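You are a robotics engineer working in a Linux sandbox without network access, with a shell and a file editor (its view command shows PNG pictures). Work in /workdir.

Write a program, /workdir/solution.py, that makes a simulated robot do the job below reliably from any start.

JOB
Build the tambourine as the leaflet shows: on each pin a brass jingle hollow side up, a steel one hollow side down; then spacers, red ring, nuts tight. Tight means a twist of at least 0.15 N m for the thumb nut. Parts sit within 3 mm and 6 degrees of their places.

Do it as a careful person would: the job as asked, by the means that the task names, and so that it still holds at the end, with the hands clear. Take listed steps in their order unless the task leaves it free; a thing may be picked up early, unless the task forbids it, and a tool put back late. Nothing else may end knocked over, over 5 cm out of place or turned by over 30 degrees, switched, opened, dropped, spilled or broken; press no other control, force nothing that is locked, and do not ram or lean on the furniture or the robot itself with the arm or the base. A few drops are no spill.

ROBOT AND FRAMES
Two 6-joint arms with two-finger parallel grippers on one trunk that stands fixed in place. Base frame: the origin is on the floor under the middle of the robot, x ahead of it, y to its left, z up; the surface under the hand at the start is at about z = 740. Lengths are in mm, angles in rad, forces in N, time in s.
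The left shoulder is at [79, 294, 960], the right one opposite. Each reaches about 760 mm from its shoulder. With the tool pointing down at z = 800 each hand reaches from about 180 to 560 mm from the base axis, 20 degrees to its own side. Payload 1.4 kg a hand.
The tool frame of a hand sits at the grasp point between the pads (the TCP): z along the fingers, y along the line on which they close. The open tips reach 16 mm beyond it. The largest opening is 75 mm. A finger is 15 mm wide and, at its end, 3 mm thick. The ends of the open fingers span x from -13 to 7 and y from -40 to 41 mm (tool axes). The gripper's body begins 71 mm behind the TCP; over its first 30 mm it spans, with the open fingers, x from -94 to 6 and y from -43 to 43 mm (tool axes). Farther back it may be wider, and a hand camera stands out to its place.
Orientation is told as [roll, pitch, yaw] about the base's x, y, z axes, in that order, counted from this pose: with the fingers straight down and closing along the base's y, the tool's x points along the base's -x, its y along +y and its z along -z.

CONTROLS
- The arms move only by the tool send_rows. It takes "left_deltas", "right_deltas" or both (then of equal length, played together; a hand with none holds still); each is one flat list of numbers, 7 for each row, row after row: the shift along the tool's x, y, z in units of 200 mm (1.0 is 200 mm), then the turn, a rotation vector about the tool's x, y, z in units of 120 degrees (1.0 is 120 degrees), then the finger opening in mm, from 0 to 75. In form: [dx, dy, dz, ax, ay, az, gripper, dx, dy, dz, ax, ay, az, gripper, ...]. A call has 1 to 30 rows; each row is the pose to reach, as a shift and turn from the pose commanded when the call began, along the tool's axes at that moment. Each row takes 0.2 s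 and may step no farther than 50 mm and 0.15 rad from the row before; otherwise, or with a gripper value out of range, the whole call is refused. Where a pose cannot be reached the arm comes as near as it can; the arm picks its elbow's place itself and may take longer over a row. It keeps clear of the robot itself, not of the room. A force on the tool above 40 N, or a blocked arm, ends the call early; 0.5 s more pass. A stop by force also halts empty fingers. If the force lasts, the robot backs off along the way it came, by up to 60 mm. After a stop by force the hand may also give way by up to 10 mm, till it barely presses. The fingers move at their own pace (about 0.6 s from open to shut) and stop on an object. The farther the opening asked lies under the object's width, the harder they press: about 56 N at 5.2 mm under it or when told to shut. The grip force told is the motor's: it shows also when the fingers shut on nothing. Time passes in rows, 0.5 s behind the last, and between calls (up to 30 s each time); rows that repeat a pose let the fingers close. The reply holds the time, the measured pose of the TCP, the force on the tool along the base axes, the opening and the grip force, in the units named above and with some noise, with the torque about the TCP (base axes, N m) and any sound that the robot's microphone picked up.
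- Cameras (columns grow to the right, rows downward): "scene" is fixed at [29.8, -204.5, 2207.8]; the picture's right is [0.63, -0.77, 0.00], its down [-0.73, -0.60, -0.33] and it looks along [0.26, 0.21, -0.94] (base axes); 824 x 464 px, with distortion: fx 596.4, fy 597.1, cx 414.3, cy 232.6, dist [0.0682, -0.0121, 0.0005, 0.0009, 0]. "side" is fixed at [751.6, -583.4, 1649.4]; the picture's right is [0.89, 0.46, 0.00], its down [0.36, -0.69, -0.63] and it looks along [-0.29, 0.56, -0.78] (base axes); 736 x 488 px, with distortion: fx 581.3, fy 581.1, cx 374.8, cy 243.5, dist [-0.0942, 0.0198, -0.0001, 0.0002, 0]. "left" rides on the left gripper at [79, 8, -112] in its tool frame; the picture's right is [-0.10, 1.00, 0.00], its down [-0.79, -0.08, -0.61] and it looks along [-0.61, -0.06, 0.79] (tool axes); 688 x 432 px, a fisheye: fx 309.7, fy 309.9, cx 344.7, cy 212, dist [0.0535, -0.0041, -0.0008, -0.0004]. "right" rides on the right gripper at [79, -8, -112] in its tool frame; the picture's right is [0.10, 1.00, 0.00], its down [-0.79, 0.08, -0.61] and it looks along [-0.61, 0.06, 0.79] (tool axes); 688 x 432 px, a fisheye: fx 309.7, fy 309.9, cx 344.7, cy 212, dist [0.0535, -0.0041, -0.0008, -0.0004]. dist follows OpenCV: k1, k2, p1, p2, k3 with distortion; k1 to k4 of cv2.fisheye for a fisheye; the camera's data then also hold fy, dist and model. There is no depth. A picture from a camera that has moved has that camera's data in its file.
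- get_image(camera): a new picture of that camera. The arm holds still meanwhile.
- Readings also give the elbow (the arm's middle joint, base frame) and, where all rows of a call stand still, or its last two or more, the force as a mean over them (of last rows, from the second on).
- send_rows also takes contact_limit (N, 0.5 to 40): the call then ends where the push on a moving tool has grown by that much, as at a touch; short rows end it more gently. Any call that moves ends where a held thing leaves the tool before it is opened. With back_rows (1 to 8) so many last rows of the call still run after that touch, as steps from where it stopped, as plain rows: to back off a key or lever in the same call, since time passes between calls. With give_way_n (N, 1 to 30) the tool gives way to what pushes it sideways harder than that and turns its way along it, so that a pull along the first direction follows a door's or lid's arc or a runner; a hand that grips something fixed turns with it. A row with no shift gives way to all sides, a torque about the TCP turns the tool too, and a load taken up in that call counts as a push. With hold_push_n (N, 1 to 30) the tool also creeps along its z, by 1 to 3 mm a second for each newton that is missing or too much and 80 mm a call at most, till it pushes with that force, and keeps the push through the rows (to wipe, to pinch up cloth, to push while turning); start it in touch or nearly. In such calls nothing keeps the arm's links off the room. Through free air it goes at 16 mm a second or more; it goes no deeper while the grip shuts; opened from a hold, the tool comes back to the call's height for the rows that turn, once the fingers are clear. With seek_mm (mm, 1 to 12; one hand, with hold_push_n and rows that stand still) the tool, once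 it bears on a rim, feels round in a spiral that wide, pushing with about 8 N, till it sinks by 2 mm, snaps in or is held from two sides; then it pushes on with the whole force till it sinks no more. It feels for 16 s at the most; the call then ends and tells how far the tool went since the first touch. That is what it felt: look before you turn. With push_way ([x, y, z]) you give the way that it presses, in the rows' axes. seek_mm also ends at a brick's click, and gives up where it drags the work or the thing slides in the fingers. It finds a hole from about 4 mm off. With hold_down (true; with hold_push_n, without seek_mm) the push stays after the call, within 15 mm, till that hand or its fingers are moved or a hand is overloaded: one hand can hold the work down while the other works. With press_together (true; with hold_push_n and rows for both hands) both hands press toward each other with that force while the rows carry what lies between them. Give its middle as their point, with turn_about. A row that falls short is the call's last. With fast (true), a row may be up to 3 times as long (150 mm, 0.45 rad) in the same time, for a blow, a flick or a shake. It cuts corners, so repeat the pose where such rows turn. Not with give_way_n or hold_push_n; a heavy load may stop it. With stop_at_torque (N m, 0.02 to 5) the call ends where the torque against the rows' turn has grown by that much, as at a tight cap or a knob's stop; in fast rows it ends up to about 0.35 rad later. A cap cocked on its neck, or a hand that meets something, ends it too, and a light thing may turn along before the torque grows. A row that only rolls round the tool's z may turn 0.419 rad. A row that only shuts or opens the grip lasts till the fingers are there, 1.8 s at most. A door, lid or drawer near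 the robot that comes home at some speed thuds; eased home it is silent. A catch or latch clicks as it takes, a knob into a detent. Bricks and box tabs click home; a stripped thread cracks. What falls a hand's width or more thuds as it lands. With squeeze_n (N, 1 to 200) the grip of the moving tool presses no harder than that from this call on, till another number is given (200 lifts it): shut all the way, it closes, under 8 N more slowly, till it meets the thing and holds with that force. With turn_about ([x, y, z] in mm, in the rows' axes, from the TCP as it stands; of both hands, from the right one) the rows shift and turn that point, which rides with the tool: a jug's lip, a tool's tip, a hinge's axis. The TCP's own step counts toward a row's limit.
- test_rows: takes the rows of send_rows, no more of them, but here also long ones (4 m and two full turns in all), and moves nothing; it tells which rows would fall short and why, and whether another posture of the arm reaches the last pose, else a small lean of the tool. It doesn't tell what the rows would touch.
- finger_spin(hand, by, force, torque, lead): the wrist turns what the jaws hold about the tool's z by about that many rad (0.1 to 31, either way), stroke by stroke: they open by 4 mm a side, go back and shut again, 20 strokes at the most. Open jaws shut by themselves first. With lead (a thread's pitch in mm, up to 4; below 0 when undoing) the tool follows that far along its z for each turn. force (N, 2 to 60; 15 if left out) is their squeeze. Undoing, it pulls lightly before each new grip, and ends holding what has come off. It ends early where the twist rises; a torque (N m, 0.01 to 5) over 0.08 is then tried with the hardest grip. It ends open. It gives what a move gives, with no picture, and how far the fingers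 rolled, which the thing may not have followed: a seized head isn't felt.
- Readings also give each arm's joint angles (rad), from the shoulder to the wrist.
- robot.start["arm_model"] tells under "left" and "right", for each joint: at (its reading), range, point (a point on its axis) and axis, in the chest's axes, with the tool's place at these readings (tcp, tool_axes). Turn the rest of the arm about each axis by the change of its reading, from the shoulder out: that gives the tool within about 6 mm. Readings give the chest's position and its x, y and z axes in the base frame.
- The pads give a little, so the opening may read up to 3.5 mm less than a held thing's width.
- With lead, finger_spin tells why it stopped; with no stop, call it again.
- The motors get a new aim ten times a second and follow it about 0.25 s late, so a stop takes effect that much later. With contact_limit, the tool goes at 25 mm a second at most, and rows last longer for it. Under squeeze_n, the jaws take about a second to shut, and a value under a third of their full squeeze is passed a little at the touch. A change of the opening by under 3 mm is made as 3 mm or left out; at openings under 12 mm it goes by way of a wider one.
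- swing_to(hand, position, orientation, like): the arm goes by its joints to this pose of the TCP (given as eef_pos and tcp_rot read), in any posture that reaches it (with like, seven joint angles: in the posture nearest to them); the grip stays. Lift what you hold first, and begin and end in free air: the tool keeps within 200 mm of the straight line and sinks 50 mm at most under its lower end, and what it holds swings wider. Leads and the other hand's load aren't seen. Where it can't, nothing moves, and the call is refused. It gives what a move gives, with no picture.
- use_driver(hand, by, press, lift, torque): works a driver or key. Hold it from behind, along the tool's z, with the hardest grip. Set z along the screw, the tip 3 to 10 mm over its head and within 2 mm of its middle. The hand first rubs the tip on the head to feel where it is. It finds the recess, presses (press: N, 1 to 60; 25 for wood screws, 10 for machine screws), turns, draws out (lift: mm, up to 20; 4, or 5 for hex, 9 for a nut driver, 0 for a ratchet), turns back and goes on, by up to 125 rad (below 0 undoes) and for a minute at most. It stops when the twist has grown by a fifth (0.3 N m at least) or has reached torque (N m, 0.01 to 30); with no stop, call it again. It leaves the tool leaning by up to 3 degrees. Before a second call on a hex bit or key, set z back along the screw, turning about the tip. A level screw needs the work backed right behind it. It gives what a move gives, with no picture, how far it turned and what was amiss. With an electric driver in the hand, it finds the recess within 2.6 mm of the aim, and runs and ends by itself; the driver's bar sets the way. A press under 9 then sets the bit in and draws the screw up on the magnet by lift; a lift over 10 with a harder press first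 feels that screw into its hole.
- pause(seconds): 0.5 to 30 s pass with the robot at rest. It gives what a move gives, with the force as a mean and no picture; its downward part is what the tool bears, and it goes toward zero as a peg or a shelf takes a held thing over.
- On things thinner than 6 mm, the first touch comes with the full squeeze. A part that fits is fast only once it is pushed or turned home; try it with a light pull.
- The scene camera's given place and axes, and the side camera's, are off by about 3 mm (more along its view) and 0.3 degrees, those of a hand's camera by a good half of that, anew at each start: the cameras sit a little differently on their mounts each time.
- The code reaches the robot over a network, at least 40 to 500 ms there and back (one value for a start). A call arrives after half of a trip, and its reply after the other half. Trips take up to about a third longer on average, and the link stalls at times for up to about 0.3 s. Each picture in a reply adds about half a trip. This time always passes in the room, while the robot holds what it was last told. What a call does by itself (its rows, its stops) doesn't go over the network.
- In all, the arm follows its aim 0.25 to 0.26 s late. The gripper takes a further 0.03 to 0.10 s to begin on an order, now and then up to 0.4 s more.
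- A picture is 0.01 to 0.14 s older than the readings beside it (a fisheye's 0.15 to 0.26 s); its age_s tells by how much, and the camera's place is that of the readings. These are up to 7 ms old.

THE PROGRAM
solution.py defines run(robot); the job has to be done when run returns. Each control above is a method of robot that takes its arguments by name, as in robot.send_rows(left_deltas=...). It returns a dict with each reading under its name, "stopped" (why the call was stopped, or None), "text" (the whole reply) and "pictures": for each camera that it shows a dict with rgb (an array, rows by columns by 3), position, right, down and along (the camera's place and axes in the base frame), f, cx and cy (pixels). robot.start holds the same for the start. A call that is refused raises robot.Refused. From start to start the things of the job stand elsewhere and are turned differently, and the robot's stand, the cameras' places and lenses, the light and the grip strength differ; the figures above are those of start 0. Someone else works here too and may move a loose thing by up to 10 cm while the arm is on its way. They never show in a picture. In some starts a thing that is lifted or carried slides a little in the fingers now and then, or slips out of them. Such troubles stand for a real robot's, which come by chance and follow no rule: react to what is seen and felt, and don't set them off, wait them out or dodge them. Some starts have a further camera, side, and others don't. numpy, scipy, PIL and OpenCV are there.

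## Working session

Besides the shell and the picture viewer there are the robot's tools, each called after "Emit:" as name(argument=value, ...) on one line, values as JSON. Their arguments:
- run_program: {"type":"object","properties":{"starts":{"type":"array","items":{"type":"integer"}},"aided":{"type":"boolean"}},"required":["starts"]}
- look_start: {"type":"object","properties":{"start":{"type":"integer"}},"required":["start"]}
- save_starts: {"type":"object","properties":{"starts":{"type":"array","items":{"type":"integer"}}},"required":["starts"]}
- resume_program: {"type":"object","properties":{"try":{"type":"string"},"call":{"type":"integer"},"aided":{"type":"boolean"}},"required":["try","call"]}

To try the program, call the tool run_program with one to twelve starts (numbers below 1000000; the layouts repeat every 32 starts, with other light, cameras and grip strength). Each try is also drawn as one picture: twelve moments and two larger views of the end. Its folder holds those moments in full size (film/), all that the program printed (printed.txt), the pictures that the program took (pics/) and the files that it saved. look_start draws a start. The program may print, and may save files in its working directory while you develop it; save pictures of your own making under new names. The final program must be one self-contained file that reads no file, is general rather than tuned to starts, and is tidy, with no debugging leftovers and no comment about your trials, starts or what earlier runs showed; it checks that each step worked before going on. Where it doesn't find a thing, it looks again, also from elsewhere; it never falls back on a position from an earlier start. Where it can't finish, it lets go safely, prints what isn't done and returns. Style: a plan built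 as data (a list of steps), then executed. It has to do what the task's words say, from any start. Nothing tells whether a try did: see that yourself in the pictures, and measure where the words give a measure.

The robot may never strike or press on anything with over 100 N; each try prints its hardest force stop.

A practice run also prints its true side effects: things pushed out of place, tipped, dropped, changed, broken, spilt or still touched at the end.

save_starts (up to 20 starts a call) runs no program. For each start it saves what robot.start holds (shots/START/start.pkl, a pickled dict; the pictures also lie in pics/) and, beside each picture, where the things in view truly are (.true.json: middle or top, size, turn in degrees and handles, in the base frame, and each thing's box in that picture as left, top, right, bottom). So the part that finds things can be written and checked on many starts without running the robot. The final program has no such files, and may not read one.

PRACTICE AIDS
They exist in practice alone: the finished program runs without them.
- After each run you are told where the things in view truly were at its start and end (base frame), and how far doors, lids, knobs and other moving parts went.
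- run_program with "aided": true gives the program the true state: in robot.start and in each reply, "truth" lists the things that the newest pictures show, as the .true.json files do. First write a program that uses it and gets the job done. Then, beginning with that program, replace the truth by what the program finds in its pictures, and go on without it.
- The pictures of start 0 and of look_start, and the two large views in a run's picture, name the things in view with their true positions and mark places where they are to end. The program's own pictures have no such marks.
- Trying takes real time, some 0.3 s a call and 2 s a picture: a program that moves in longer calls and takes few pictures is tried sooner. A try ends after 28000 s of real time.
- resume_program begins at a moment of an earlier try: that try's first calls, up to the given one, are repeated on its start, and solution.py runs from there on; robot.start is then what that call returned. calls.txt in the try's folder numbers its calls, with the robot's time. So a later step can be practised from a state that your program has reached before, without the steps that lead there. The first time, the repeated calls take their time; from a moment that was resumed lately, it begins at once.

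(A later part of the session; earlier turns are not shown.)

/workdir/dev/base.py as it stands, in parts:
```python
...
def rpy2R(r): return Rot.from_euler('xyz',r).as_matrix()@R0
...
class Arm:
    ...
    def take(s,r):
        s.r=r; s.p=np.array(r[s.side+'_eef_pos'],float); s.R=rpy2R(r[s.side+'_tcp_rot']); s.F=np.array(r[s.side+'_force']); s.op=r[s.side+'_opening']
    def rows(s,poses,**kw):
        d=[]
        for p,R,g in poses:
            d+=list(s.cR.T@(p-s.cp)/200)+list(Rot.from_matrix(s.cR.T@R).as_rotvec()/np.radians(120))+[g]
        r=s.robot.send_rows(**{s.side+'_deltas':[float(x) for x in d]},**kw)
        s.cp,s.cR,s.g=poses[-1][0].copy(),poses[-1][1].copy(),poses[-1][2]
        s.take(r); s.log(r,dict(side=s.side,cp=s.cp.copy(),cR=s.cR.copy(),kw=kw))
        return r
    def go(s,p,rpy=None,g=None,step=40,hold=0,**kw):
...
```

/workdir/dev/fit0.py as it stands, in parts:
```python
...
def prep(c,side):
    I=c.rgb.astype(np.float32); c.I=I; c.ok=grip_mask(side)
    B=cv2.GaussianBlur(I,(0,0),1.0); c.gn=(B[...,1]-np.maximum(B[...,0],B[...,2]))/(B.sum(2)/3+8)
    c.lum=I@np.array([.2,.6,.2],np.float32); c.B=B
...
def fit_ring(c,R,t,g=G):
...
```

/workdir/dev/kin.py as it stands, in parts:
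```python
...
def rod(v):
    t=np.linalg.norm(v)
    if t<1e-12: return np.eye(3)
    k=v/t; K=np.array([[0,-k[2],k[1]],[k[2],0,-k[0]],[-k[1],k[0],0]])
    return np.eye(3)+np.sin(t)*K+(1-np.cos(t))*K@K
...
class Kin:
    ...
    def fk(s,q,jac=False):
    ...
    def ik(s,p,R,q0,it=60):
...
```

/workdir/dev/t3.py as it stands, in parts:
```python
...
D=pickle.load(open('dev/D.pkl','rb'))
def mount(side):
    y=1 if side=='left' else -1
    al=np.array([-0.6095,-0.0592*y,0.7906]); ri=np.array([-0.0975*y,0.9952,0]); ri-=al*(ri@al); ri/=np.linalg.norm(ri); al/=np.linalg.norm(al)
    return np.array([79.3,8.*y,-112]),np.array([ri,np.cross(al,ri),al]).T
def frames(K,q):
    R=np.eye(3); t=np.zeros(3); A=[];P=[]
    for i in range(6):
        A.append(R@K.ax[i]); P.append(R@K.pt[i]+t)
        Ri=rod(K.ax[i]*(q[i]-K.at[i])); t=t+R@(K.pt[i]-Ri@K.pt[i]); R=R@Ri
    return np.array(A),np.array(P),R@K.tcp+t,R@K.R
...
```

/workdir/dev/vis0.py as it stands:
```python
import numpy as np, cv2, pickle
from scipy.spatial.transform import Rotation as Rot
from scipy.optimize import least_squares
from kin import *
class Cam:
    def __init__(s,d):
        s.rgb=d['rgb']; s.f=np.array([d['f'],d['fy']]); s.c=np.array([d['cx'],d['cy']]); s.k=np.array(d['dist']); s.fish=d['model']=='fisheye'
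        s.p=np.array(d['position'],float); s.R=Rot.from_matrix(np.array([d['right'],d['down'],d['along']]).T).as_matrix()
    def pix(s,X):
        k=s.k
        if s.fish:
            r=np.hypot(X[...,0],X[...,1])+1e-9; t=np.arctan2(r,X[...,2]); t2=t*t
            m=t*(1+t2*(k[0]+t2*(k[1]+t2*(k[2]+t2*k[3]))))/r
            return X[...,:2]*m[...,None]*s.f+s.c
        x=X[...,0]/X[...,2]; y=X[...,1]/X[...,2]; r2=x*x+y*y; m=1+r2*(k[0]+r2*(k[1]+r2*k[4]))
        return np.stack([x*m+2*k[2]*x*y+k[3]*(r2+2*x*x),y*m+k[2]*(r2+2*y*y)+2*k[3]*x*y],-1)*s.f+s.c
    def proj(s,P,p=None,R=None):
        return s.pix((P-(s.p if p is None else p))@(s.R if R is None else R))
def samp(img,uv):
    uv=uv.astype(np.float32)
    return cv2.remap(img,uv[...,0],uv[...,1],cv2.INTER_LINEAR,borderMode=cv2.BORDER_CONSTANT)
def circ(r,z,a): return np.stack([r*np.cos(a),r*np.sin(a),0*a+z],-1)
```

Emit:
run_program(starts=[0,8], aided=true)

```text
start 0: the program ran to its end; ended at 138 s after 196 calls; force stops 0; side effects: none; picture: runs/006_start0/film.png
truly, at the start (base frame, mm): pin ring middle [399.0, 110.0, 763.0], turned -120.0 degrees; top ring middle [689.0, 389.0, 745.0], turned -73.0 degrees; brass jingle middle [337.0, -103.0, 761.0], turned -88.0 degrees; steel jingle middle [493.0, -99.0, 761.0], turned -88.0 degrees; brass jingle middle [339.0, -181.0, 761.0], turned -88.0 degrees; steel jingle middle [495.0, -177.0, 761.0], turned -88.0 degrees; brass jingle middle [341.0, -259.0, 761.0], turned -88.0 degrees; steel jingle middle [497.0, -255.0, 761.0], turned -88.0 degrees; brass jingle middle [415.0, -101.0, 761.0], turned -88.0 degrees; steel jingle middle [571.0, -97.0, 761.0], turned -88.0 degrees; brass jingle middle [417.0, -179.0, 761.0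], turned -88.0 degrees; steel jingle middle [573.0, -175.0, 761.0], turned -88.0 degrees; brass jingle middle [419.0, -257.0, 761.0], turned -88.0 degrees; steel jingle middle [575.0, -253.0, 761.0], turned -88.0 degrees; spacer middle [245.0, 353.0, 748.0], turned -161.0 degrees; spacer middle [564.0, 167.0, 748.0], turned -102.0 degrees
truly, at the end (base frame, mm): pin ring middle [399.0, 110.0, 763.0], turned -120.0 degrees; top ring middle [689.0, 389.0, 745.0], turned -73.0 degrees; brass jingle middle [337.0, -103.0, 761.0], turned -88.0 degrees; steel jingle middle [493.0, -99.0, 761.0], turned -88.0 degrees; brass jingle middle [339.0, -181.0, 761.0], turned -88.0 degrees; steel jingle middle [495.0, -177.0, 761.0], turned -88.0 degrees; brass jingle middle [341.0, -259.0, 761.0], turned -88.0 degrees; steel jingle middle [497.0, -255.0, 761.0], turned -88.0 degrees; brass jingle middle [415.0, -101.0, 761.0], turned -88.0 degrees; steel jingle middle [571.0, -97.0, 761.0], turned -88.0 degrees; brass jingle middle [417.0, -179.0, 761.0], turned -88.0 degrees; steel jingle middle [573.0, -175.0, 761.0], turned -88.0 degrees; brass jingle middle [419.0, -257.0, 761.0], turned -88.0 degrees; steel jingle middle [575.0, -253.0, 761.0], turned -88.0 degrees; spacer middle [245.0, 353.0, 748.0], turned -161.0 degrees; spacer middle [564.0, 167.0, 748.0], turned -102.0 degrees

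start 8: the program ran to its end; ended at 158 s after 196 calls; force stops 0; side effects: none; picture: runs/006_start8/film.png
truly, at the start (base frame, mm): pin ring middle [431.0, 73.0, 763.0], turned 94.0 degrees; top ring middle [616.0, 331.0, 745.0], turned -174.0 degrees; brass jingle middle [425.0, -223.0, 761.0], turned -75.0 degrees; steel jingle middle [575.0, -182.0, 761.0], turned -75.0 degrees; brass jingle middle [445.0, -298.0, 761.0], turned -75.0 degrees; steel jingle middle [596.0, -257.0, 761.0], turned -75.0 degrees; brass jingle middle [466.0, -373.0, 761.0], turned -75.0 degrees; steel jingle middle [616.0, -332.0, 761.0], turned -75.0 degrees; brass jingle middle [500.0, -202.0, 761.0], turned -75.0 degrees; steel jingle middle [651.0, -161.0, 761.0], turned -75.0 degrees; brass jingle middle [521.0, -277.0, 761.0], turned -75.0 degrees; steel jingle middle [671.0, -236.0, 761.0], turned -75.0 degrees; brass jingle middle [541.0, -353.0, 761.0], turned -75.0 degrees; steel jingle middle [692.0, -312.0, 761.0], turned -75.0 degrees; spacer middle [476.0, 409.0, 748.0], turned 72.0 degrees; spacer middle [394.0, 515.0, 748.0], turned -122.0 degrees
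truly, at the end (base frame, mm): pin ring middle [431.0, 73.0, 763.0], turned 94.0 degrees; top ring middle [616.0, 331.0, 745.0], turned -174.0 degrees; brass jingle middle [425.0, -223.0, 761.0], turned -75.0 degrees; steel jingle middle [575.0, -182.0, 761.0], turned -75.0 degrees; brass jingle middle [445.0, -298.0, 761.0], turned -75.0 degrees; steel jingle middle [596.0, -257.0, 761.0], turned -75.0 degrees; brass jingle middle [466.0, -373.0, 761.0], turned -75.0 degrees; steel jingle middle [616.0, -332.0, 761.0], turned -75.0 degrees; brass jingle middle [500.0, -202.0, 761.0], turned -75.0 degrees; steel jingle middle [651.0, -161.0, 761.0], turned -75.0 degrees; brass jingle middle [521.0, -277.0, 761.0], turned -75.0 degrees; steel jingle middle [671.0, -236.0, 761.0], turned -75.0 degrees; brass jingle middle [541.0, -353.0, 761.0], turned -75.0 degrees; steel jingle middle [692.0, -312.0, 761.0], turned -75.0 degrees; spacer middle [476.0, 409.0, 748.0], turned 72.0 degrees; spacer middle [394.0, 515.0, 748.0], turned -122.0 degrees
```

```bash
cd /workdir; cat > dev/t4.py <<'E'
import sys; sys.path.insert(0,'dev')
from fit0 import *
np.set_printoptions(precision=1,suppress=True,linewidth=200)
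exec(open('dev/t3.py').read().split("for s in (0,8,23)")[0].split("D=pickle.load(open('dev/D.pkl','rb'))")[1])
for s in (0,8):
    L=pickle.load(open(f'runs/006_start{s}/log.pkl','rb')); T,am=pickle.load(open(f'runs/006_start{s}/truth.pkl','rb'))
    ring=[t for t in T if t['name']=='pin ring'][0]; K=Kin(am['left']); mp,mR=mount('left')
    ref=None; rows={}
    for i,r in enumerate(L):
        if 'j' not in r['extra'] or r['extra']['j']==10: continue
        c=Cam(r['pictures']['left']); prep(c,'left'); R=rod(np.array([0,0,np.radians(ring['yaw']+90)])); t=np.array([*ring['centre'][:2],740.])
        if ref: R,t=ref[:2]
        f=fit_ring(c,R,t); Rt=c.R@mR.T; q,e=K.ik(c.p-Rt@mp,Rt,np.array(L[i-1]['left_joint angles'])[J])
        if ref is None: ref=(f['R'],f['t'],q)
        A,P,_,_=frames(K,q); j=r['extra']['j']
        # ring displacement in the read frame explained by joint j
        pts=circ(87,10,np.arange(9)*.7); X0=pts@ref[0].T+ref[1]; X1=pts@f['R'].T+f['t']
        if j<6:
            d=(c.proj(X1)-c.proj(X0)).ravel(); g=((c.proj(X0-1e-3*np.cross(A[j],X0-P[j]))-c.proj(X0))).ravel()
            rows.setdefault(j,[]).append((r['extra']['a'],(q[j]-ref[2][j])*1000,d@g/(g@g)))
        else: print('settle',r['extra']['a'],f['t']-ref[1],(q-ref[2])*1000,c.p)
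    for j,v in rows.items():
        v=np.array(v); print(s,'joint',j,'cmd ',v[:,0]); print('          read',v[:,1]); print('     true-read',v[:,2]-v[:,2].mean())
E
python3 dev/t4.py; python3 - <<'E'
import glob,cv2,numpy as np
f=sorted(glob.glob('/workdir/runs/006_start0/pics/*_left.png'))[-2:]
cv2.imwrite('/workdir/dev/m1.png',cv2.resize(np.hstack([(255*(cv2.imread(x)/255.)**.6).astype(np.uint8) for x in f]),None,fx=1.3,fy=1.3))
E
```

```text
settle 0 [ 0.2 -0.  -8.2] [-17.9  -0.6 -19.8  16.9  14.3   1.8] [317.3 163.  956.7]
settle 1 [-0.3  0.2  0.2] [-16.8  -0.8 -18.8  -0.5  14.5   1.7] [319.3 161.5 955.1]
settle 2 [-0.2  0.2  0.1] [-16.8  -0.5 -18.8  -0.5  14.4   1.7] [319.3 161.5 955. ]
settle 0 [ 2.9 -0.3 -6.2] [-20.5  -1.9 -29.8  24.1  14.4  -0.6] [318.9 163.3 959.2]
settle 1 [0.7 1.6 0.2] [-21.   -2.  -30.    8.7  14.2  -2.1] [321.2 162.4 957.9]
settle 2 [0.8 1.7 0.3] [-21.3  -1.7 -29.7   8.6  14.1  -2.3] [321.2 162.5 957.8]
0 joint 0 cmd  [ 25.   12.5   0.   -6.2 -12.5 -18.8 -25.  -12.5   0.    6.2  12.5  18.8  25.    0. ]
          read [  0.   -3.5 -11.2 -17.8 -21.9 -28.9 -35.  -31.5 -27.  -19.5 -13.2  -6.4  -0.7 -13.4]
     true-read [-3.1  1.1  3.4  3.2  2.8  2.7  2.4 -1.2 -2.8 -3.3 -2.9 -2.7 -2.7  3.2]
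0 joint 1 cmd  [ 60.  30.   0. -15. -30. -45. -60. -30.   0.  15.  30.  45.  60.   0.]
          read [ 61.5  60.   36.8  25.   12.   -0.9 -14.4 -13.7  -2.4  15.8  26.5  39.   58.5  32. ]
     true-read [-0.2  1.5  1.2  1.3  1.1  0.7  0.5 -1.1 -1.1 -1.  -0.9 -2.  -0.7  0.7]
0 joint 2 cmd  [ 60.  30.   0. -15. -30. -45. -60. -30.   0.  15.  30.  45.  60.   0.]
          read [ 35.5  23.8  -9.2 -19.3 -34.3 -54.6 -61.  -59.4 -27.9  -9.5  -2.1  12.7  28.3  -4.1]
     true-read [-0.5  0.1  0.1  0.7  0.7  0.   0.4  0.4 -0.4 -0.3 -0.1 -0.8 -0.8  0.4]
0 joint 3 cmd  [ 60.  30.   0. -15. -30. -45. -60. -30.   0.  15.  30.  45.  60.   0.]
          read [ 47.2  32.8   8.1  -6.8 -22.4 -43.4 -45.9 -46.8 -17.8   0.8   2.6  27.8  42.5   2.9]
     true-read [-2.4  0.2  0.9  1.2  1.7  0.8  1.5  0.5 -0.5 -1.  -1.3 -0.9 -1.2  0.4]
0 joint 4 cmd  [ 60.  30.   0. -15. -30. -45. -60. -30.   0.  15.  30.  45.  60.   0.]
          read [ 54.7  50.9  19.4   1.9  -9.3 -28.6 -38.  -34.6  -4.4   6.6  24.7  38.5  53.2  15.9]
     true-read [-4.7  0.5  1.7  3.1  3.2  1.7  6.5 -0.5 -0.6 -2.2 -1.9 -4.9 -3.   1.1]
0 joint 5 cmd  [ 60.  30.   0. -15. -30. -45. -60. -30.   0.  15.  30.  45.  60.   0.]
          read [ 38.8  30.8   0.7 -14.4 -29.4 -44.4 -59.7 -50.3 -21.7  -3.4   4.7  22.7  40.2   4.1]
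     true-read [-5.3 -2.   3.   2.3  0.7  1.8  6.6  3.3 -5.2 -1.8 -1.5 -1.1 -4.3  3.7]Traceback (most recent call last):
  File "/workdir/dev/t4.py", line 14, in <module>
    if ref is None: ref=(f['R'],f['t'],q)
                         ~^^^^^
TypeError: 'NoneType' object is not subscriptable
```

View /workdir/dev/m1.png

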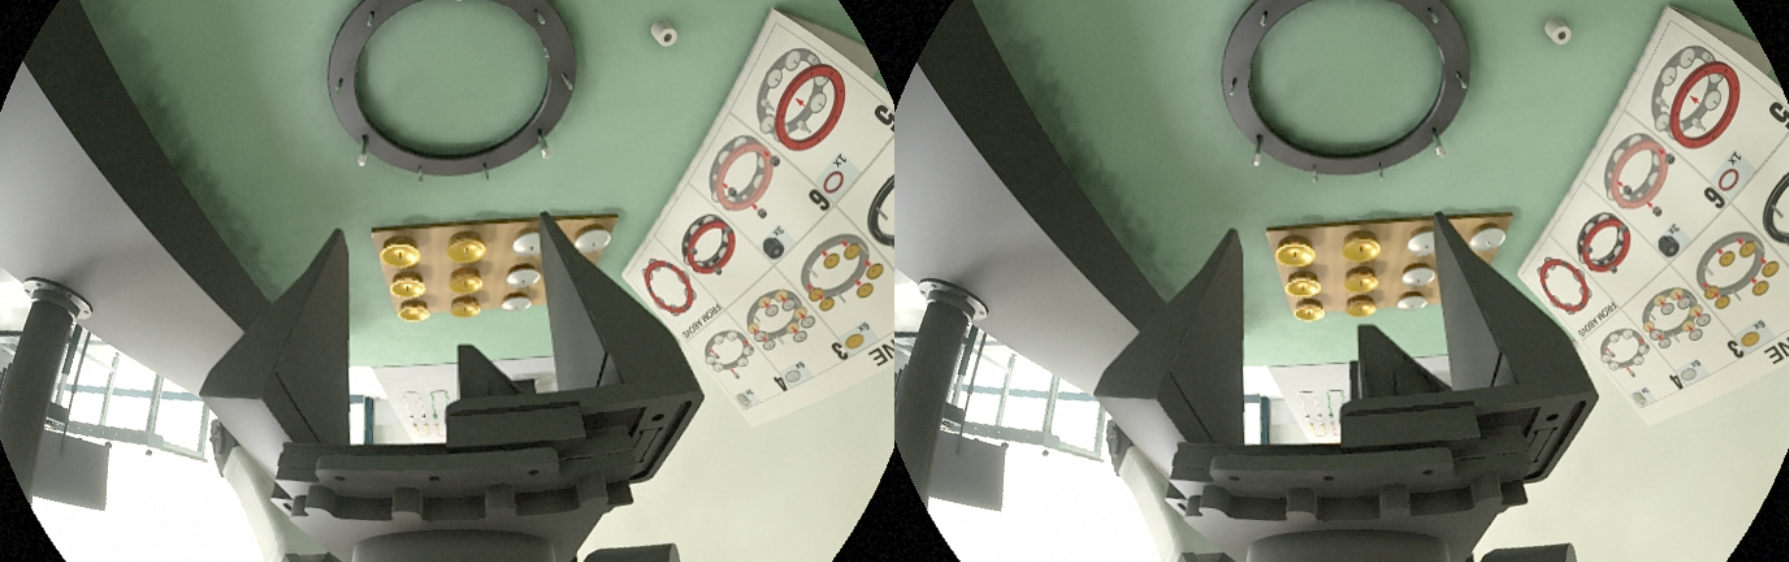

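```bash
cd /workdir
python3 - <<'E'
import sys; sys.path.insert(0,'dev')
from vis0 import *
ims=[]
for s in range(32):
    d=pickle.load(open(f'shots/{s}/start.pkl','rb')); O=[]
    X,Y=np.meshgrid(np.arange(900,100,-3.5),np.arange(760,-560,-3.5),indexing='ij'); P=np.stack([X,Y,0*X+748],-1)
    for cn in ('scene','side'):
        c=Cam(d['pictures'][cn]); O.append(samp(c.rgb,c.proj(P)))
    g=lambda o:cv2.GaussianBlur(((o[...,1].astype(int)-o[...,[0,2]].max(2))>12).astype(np.float32),(0,0),6)
    o=np.where((g(O[1])>g(O[0])+.25)[...,None],O[1],O[0])[...,::-1].copy()
    for sy in (300,-300):
        for r in (490,655): cv2.circle(o,(int((760-sy)/3.5),int((900-60)/3.5)),int(r/3.5),(255,255,0) if r==490 else (0,0,255),1)
    cv2.putText(o,str(s),(5,20),0,.7,(255,0,0),2); ims.append(o)
for k in (0,1): cv2.imwrite(f'dev/m{k+1}.png',np.vstack([np.hstack(ims[i:i+4]) for i in range(16*k,16*k+16,4)]))
E
```

```text
(no output)
```

View /workdir/dev/m1.png

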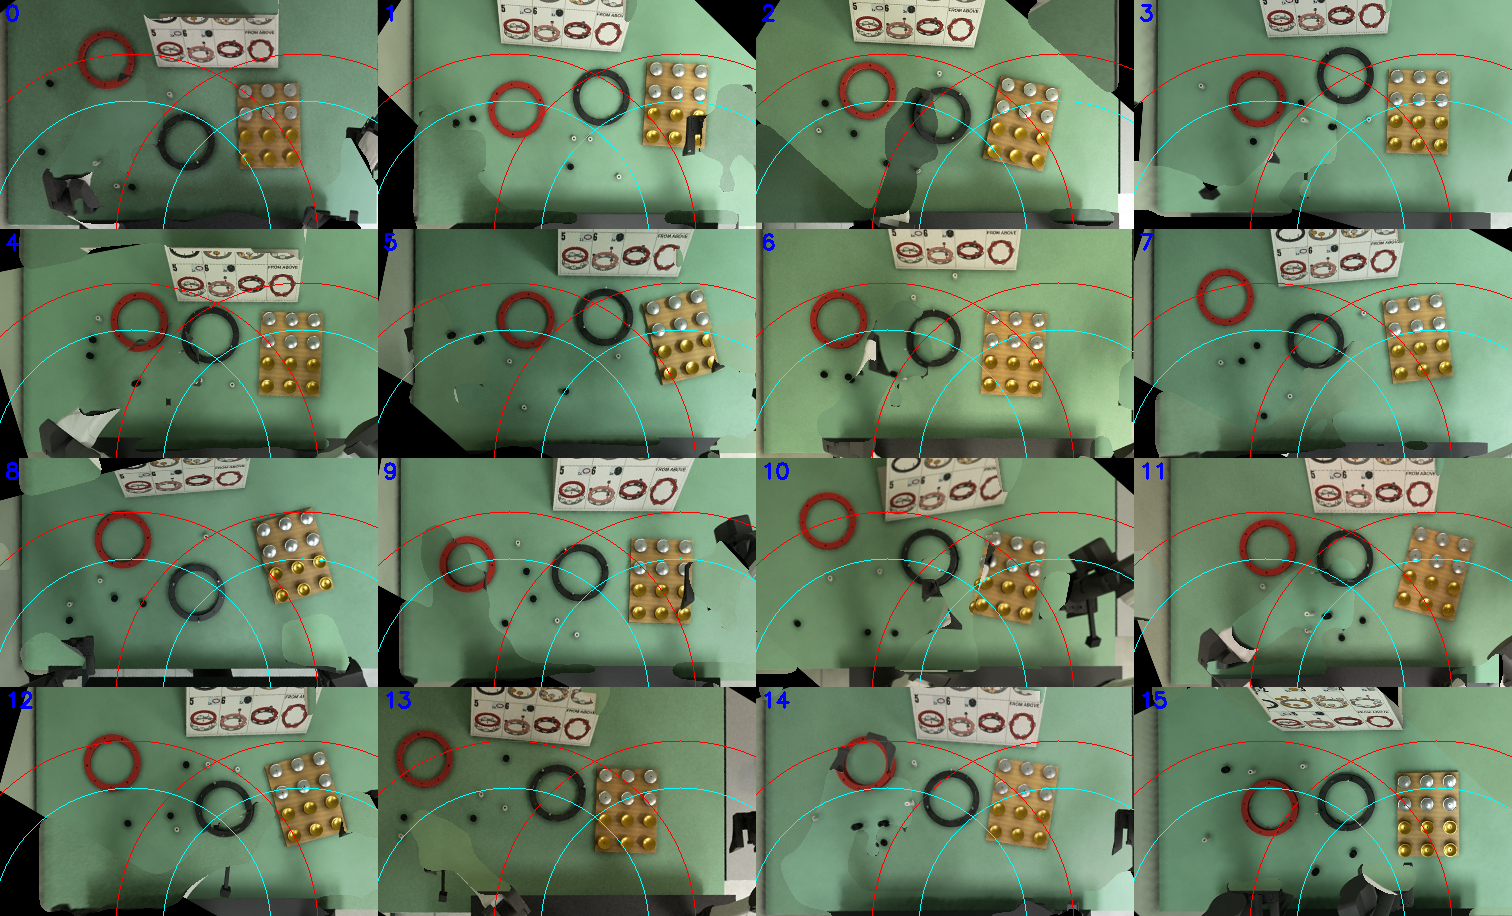

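View /workdir/dev/m2.png

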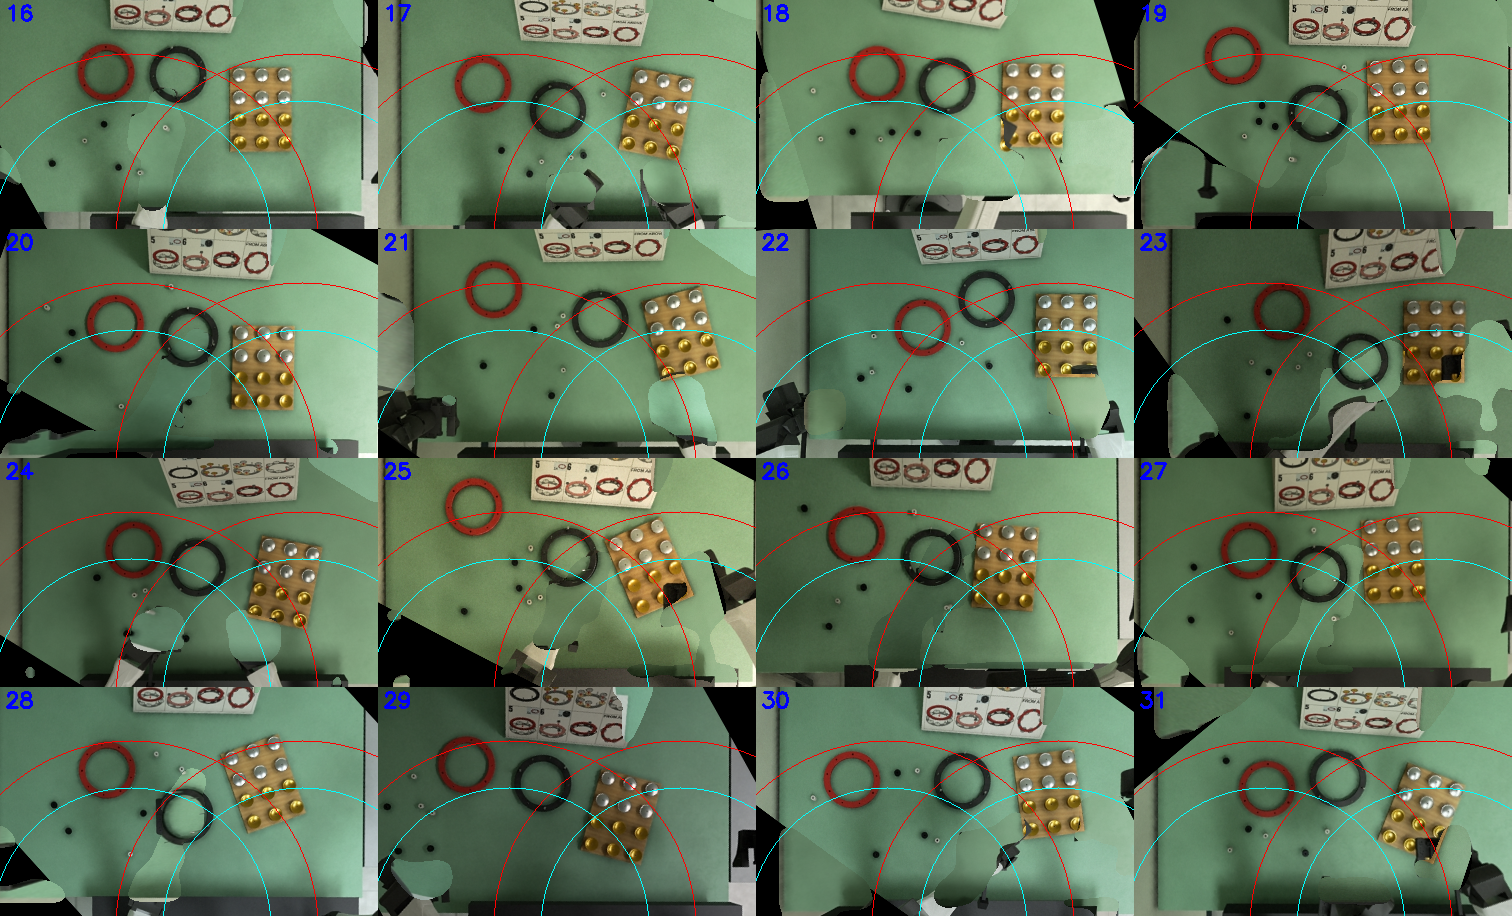

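```bash
cd /workdir; python3 - <<'E'
import pickle
L=pickle.load(open('runs/003_start0/log.pkl','rb'))
for r in L:
    t=[l for l in r['text'].split('\n') if not l.startswith(('left_','right_','chest','clock','left joints','right joints','taken'))]
    if t: print(t,[k for k in r if not k.startswith(('left_','right_','chest'))])
E
cat > dev/e5.py <<'E'
def run(robot):
    A=Arm(robot,'right',lambda *a:None); K=Kin(robot.start['arm_model']['right']); rng=np.random.default_rng(0); out=[]
    B=Arm(robot,'left',lambda *a:None); B.go([250,450,950],[0,0,0])
    p=np.array([400,50,850.]); rp=[0,-0.5,0.8]
    r=robot.swing_to(hand='right',position=list(p),orientation=rp); A.take(r); A.cp=p.copy(); A.cR=rpy2R(rp)
    q0,e=K.ik(p,rpy2R(rp),np.array(r['right_joint angles'])[J])
    def goq(qs):
        A.rows([(*K.fk(q),75.) for q in qs]); return K.ik(A.p,A.R,q0)[0]
    q=goq([q0]); amp=np.array([14,55,55,55,45,45])/1000
    for mode in ('pulse1','pulse2','step'):
        for k in range(60):
            q=goq([q]); s=np.where(abs(q0-q)>0.03,np.sign(q0-q),rng.choice([-1,1],6)); a=amp*rng.uniform(0.3,1,6)*s*(1 if mode=='pulse1' else .85)
            q2=goq({'pulse1':[q+a,q,q],'pulse2':[q+a,q+a,q,q],'step':[q+a]*3}[mode]); out.append((mode,q,a,q2)); q=q2
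    pickle.dump(out,open('out.pkl','wb'))
E
cat dev/base.py dev/kin.py dev/e5.py > solution.py
```

```text
['left hand out of reach, approached as far as the arm can: row 8 (row 8: joint 4 at its end (1 is at the shoulder); short by 31.0 mm and 0.0 rad)'] ['stopped', 'text', 'clock', 'left hand out of reach, approached as far as the arm can', "left joints allow a turn about the tool's z of", 'truth', 'pictures', 'extra']
["right hand out of reach, approached as far as the arm can: row 5 (row 5: the arm would meet the robot's body; short by 14.0 mm and 0.087 rad)"] ['stopped', 'text', 'clock', 'right hand out of reach, approached as far as the arm can', "right joints allow a turn about the tool's z of", 'truth', 'pictures', 'extra']
```

Emit:
run_program(starts=[3,12])

```text
start 3: the program crashed; ended at 33 s after 25 calls; force stops 0; side effects: none; picture: runs/007_start3/film.png
truly, at the start (base frame, mm): pin ring middle [638.0, 25.0, 763.0], turned -167.0 degrees; top ring middle [557.0, 334.0, 745.0], turned -94.0 degrees; brass jingle middle [397.0, -148.0, 761.0], turned -92.0 degrees; steel jingle middle [553.0, -153.0, 761.0], turned -92.0 degrees; brass jingle middle [394.0, -226.0, 761.0], turned -92.0 degrees; steel jingle middle [550.0, -231.0, 761.0], turned -92.0 degrees; brass jingle middle [392.0, -304.0, 761.0], turned -92.0 degrees; steel jingle middle [548.0, -309.0, 761.0], turned -92.0 degrees; brass jingle middle [475.0, -151.0, 761.0], turned -92.0 degrees; steel jingle middle [631.0, -155.0, 761.0], turned -92.0 degrees; brass jingle middle [472.0, -229.0, 761.0], turned -92.0 degrees; steel jingle middle [628.0, -233.0, 761.0], turned -92.0 degrees; brass jingle middle [470.0, -307.0, 761.0], turned -92.0 degrees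; steel jingle middle [626.0, -311.0, 761.0], turned -92.0 degrees; spacer middle [480.0, 162.0, 748.0], turned -149.0 degrees; spacer middle [483.0, -57.0, 748.0], turned -69.0 degrees
truly, at the end (base frame, mm): pin ring middle [638.0, 25.0, 763.0], turned -167.0 degrees; top ring middle [557.0, 334.0, 745.0], turned -94.0 degrees; brass jingle middle [397.0, -148.0, 761.0], turned -92.0 degrees; steel jingle middle [553.0, -153.0, 761.0], turned -92.0 degrees; brass jingle middle [394.0, -226.0, 761.0], turned -92.0 degrees; steel jingle middle [550.0, -231.0, 761.0], turned -92.0 degrees; brass jingle middle [392.0, -304.0, 761.0], turned -92.0 degrees; steel jingle middle [548.0, -309.0, 761.0], turned -92.0 degrees; brass jingle middle [475.0, -151.0, 761.0], turned -92.0 degrees; steel jingle middle [631.0, -155.0, 761.0], turned -92.0 degrees; brass jingle middle [472.0, -229.0, 761.0], turned -92.0 degrees; steel jingle middle [628.0, -233.0, 761.0], turned -92.0 degrees; brass jingle middle [470.0, -307.0, 761.0], turned -92.0 degrees; steel jingle middle [626.0, -311.0, 761.0], turned -92.0 degrees; spacer middle [480.0, 162.0, 748.0], turned -149.0 degrees; spacer middle [483.0, -57.0, 748.0], turned -69.0 degrees
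Traceback (most recent call last):
  File "solution.py", line 80, in run
    q2=goq({'pulse1':[q+a,q,q],'pulse2':[q+a,q+a,q,q],'step':[q+a]*3}[mode]); out.append((mode,q,a,q2)); q=q2
  File "solution.py", line 75, in goq
    A.rows([(*K.fk(q),75.) for q in qs]); return K.ik(A.p,A.R,q0)[0]
    ~~~~~~^^^^^^^^^^^^^^^^^^^^^^^^^^^^^^
  File "solution.py", line 15, in rows
    r=s.robot.send_rows(**{s.side+'_deltas':[float(x) for x in d]},**kw)
Refused: row 1 steps farther than a row can; nothing moved

start 12: the program crashed; ended at 26 s after 25 calls; force stops 0; side effects: none; picture: runs/007_start12/film.png
truly, at the start (base frame, mm): pin ring middle [474.0, -20.0, 763.0], turned 173.0 degrees; top ring middle [638.0, 369.0, 745.0], turned 7.0 degrees; brass jingle middle [377.0, -262.0, 761.0], turned -75.0 degrees; steel jingle middle [527.0, -221.0, 761.0], turned -75.0 degrees; brass jingle middle [397.0, -337.0, 761.0], turned -75.0 degrees; steel jingle middle [548.0, -296.0, 761.0], turned -75.0 degrees; brass jingle middle [418.0, -413.0, 761.0], turned -75.0 degrees; steel jingle middle [568.0, -372.0, 761.0], turned -75.0 degrees; brass jingle middle [452.0, -242.0, 761.0], turned -75.0 degrees; steel jingle middle [603.0, -201.0, 761.0], turned -75.0 degrees; brass jingle middle [473.0, -317.0, 761.0], turned -75.0 degrees; steel jingle middle [623.0, -276.0, 761.0], turned -75.0 degrees; brass jingle middle [493.0, -392.0, 761.0], turned -75.0 degrees; steel jingle middle [644.0, -351.0, 761.0], turned -75.0 degrees; spacer middle [402.0, 144.0, 748.0], turned 122.0 degrees; spacer middle [610.0, -68.0, 748.0], turned 36.0 degrees
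truly, at the end (base frame, mm): pin ring middle [474.0, -20.0, 763.0], turned 173.0 degrees; top ring middle [638.0, 369.0, 745.0], turned 7.0 degrees; brass jingle middle [377.0, -262.0, 761.0], turned -75.0 degrees; steel jingle middle [527.0, -221.0, 761.0], turned -75.0 degrees; brass jingle middle [397.0, -337.0, 761.0], turned -75.0 degrees; steel jingle middle [548.0, -296.0, 761.0], turned -75.0 degrees; brass jingle middle [418.0, -413.0, 761.0], turned -75.0 degrees; steel jingle middle [568.0, -372.0, 761.0], turned -75.0 degrees; brass jingle middle [452.0, -242.0, 761.0], turned -75.0 degrees; steel jingle middle [603.0, -201.0, 761.0], turned -75.0 degrees; brass jingle middle [473.0, -317.0, 761.0], turned -75.0 degrees; steel jingle middle [623.0, -276.0, 761.0], turned -75.0 degrees; brass jingle middle [493.0, -392.0, 761.0], turned -75.0 degrees; steel jingle middle [644.0, -351.0, 761.0], turned -75.0 degrees; spacer middle [402.0, 144.0, 748.0], turned 122.0 degrees; spacer middle [610.0, -68.0, 748.0], turned 36.0 degrees
Traceback (most recent call last):
  File "solution.py", line 80, in run
    q2=goq({'pulse1':[q+a,q,q],'pulse2':[q+a,q+a,q,q],'step':[q+a]*3}[mode]); out.append((mode,q,a,q2)); q=q2
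  File "solution.py", line 75, in goq
    A.rows([(*K.fk(q),75.) for q in qs]); return K.ik(A.p,A.R,q0)[0]
    ~~~~~~^^^^^^^^^^^^^^^^^^^^^^^^^^^^^^
  File "solution.py", line 15, in rows
    r=s.robot.send_rows(**{s.side+'_deltas':[float(x) for x in d]},**kw)
Refused: row 1 steps farther than a row can; nothing moved
```

```bash
cd /workdir; cat > dev/plot.py <<'E'
import numpy as np, cv2
def panel(series,xr,yr,title,w=300,h=240):
    im=np.full((h,w,3),255,np.uint8); f=lambda x,y:(int((x-xr[0])/(xr[1]-xr[0])*w),int(h-(y-yr[0])/(yr[1]-yr[0])*h))
    st=lambda r:10**np.floor(np.log10((r[1]-r[0])/2.5))
    for x in np.arange(np.ceil(xr[0]/st(xr))*st(xr),xr[1],st(xr)): cv2.line(im,f(x,yr[0]),f(x,yr[1]),(120,)*3 if abs(x)<1e-9 else (220,)*3)
    for y in np.arange(np.ceil(yr[0]/st(yr))*st(yr),yr[1],st(yr)): cv2.line(im,f(xr[0],y),f(xr[1],y),(120,)*3 if abs(y)<1e-9 else (220,)*3)
    for (X,Y),c in zip(series,[(0,0,255),(255,0,0),(0,160,0),(0,160,255),(200,0,200),(0,0,0)]*5):
        for x,y in zip(X,Y): cv2.circle(im,f(x,y),2,c,-1)
    cv2.putText(im,title,(3,12),0,.4,(0,0,0)); cv2.rectangle(im,(0,0),(w-1,h-1),(0,0,0)); return im
E
python3 - <<'E'
import sys,pickle,glob; sys.path.insert(0,'dev')
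from plot import *
O=[pickle.load(open(f,'rb')) for f in sorted(glob.glob('runs/007*/out.pkl'))]
rows=[]
for m in ('pulse1','pulse2','step'):
    row=[]
    for j in range(5):
        S=[]
        for o in O:
            for sg in (1,-1):
                d=[(abs(a[j])*1000,(q2[j]-q[j])*1000*sg) for mm,q,a,q2 in o if mm==m and a[j]*sg>0]; S.append(tuple(zip(*d)))
        row.append(panel(S,(0,15) if j==0 else (0,56),(-3,12) if j==0 else (-5,40),f'{m} j{j}'))
    rows.append(np.hstack(row))
cv2.imwrite('dev/m1.png',np.vstack(rows))
E
```

```text
(no output)
```

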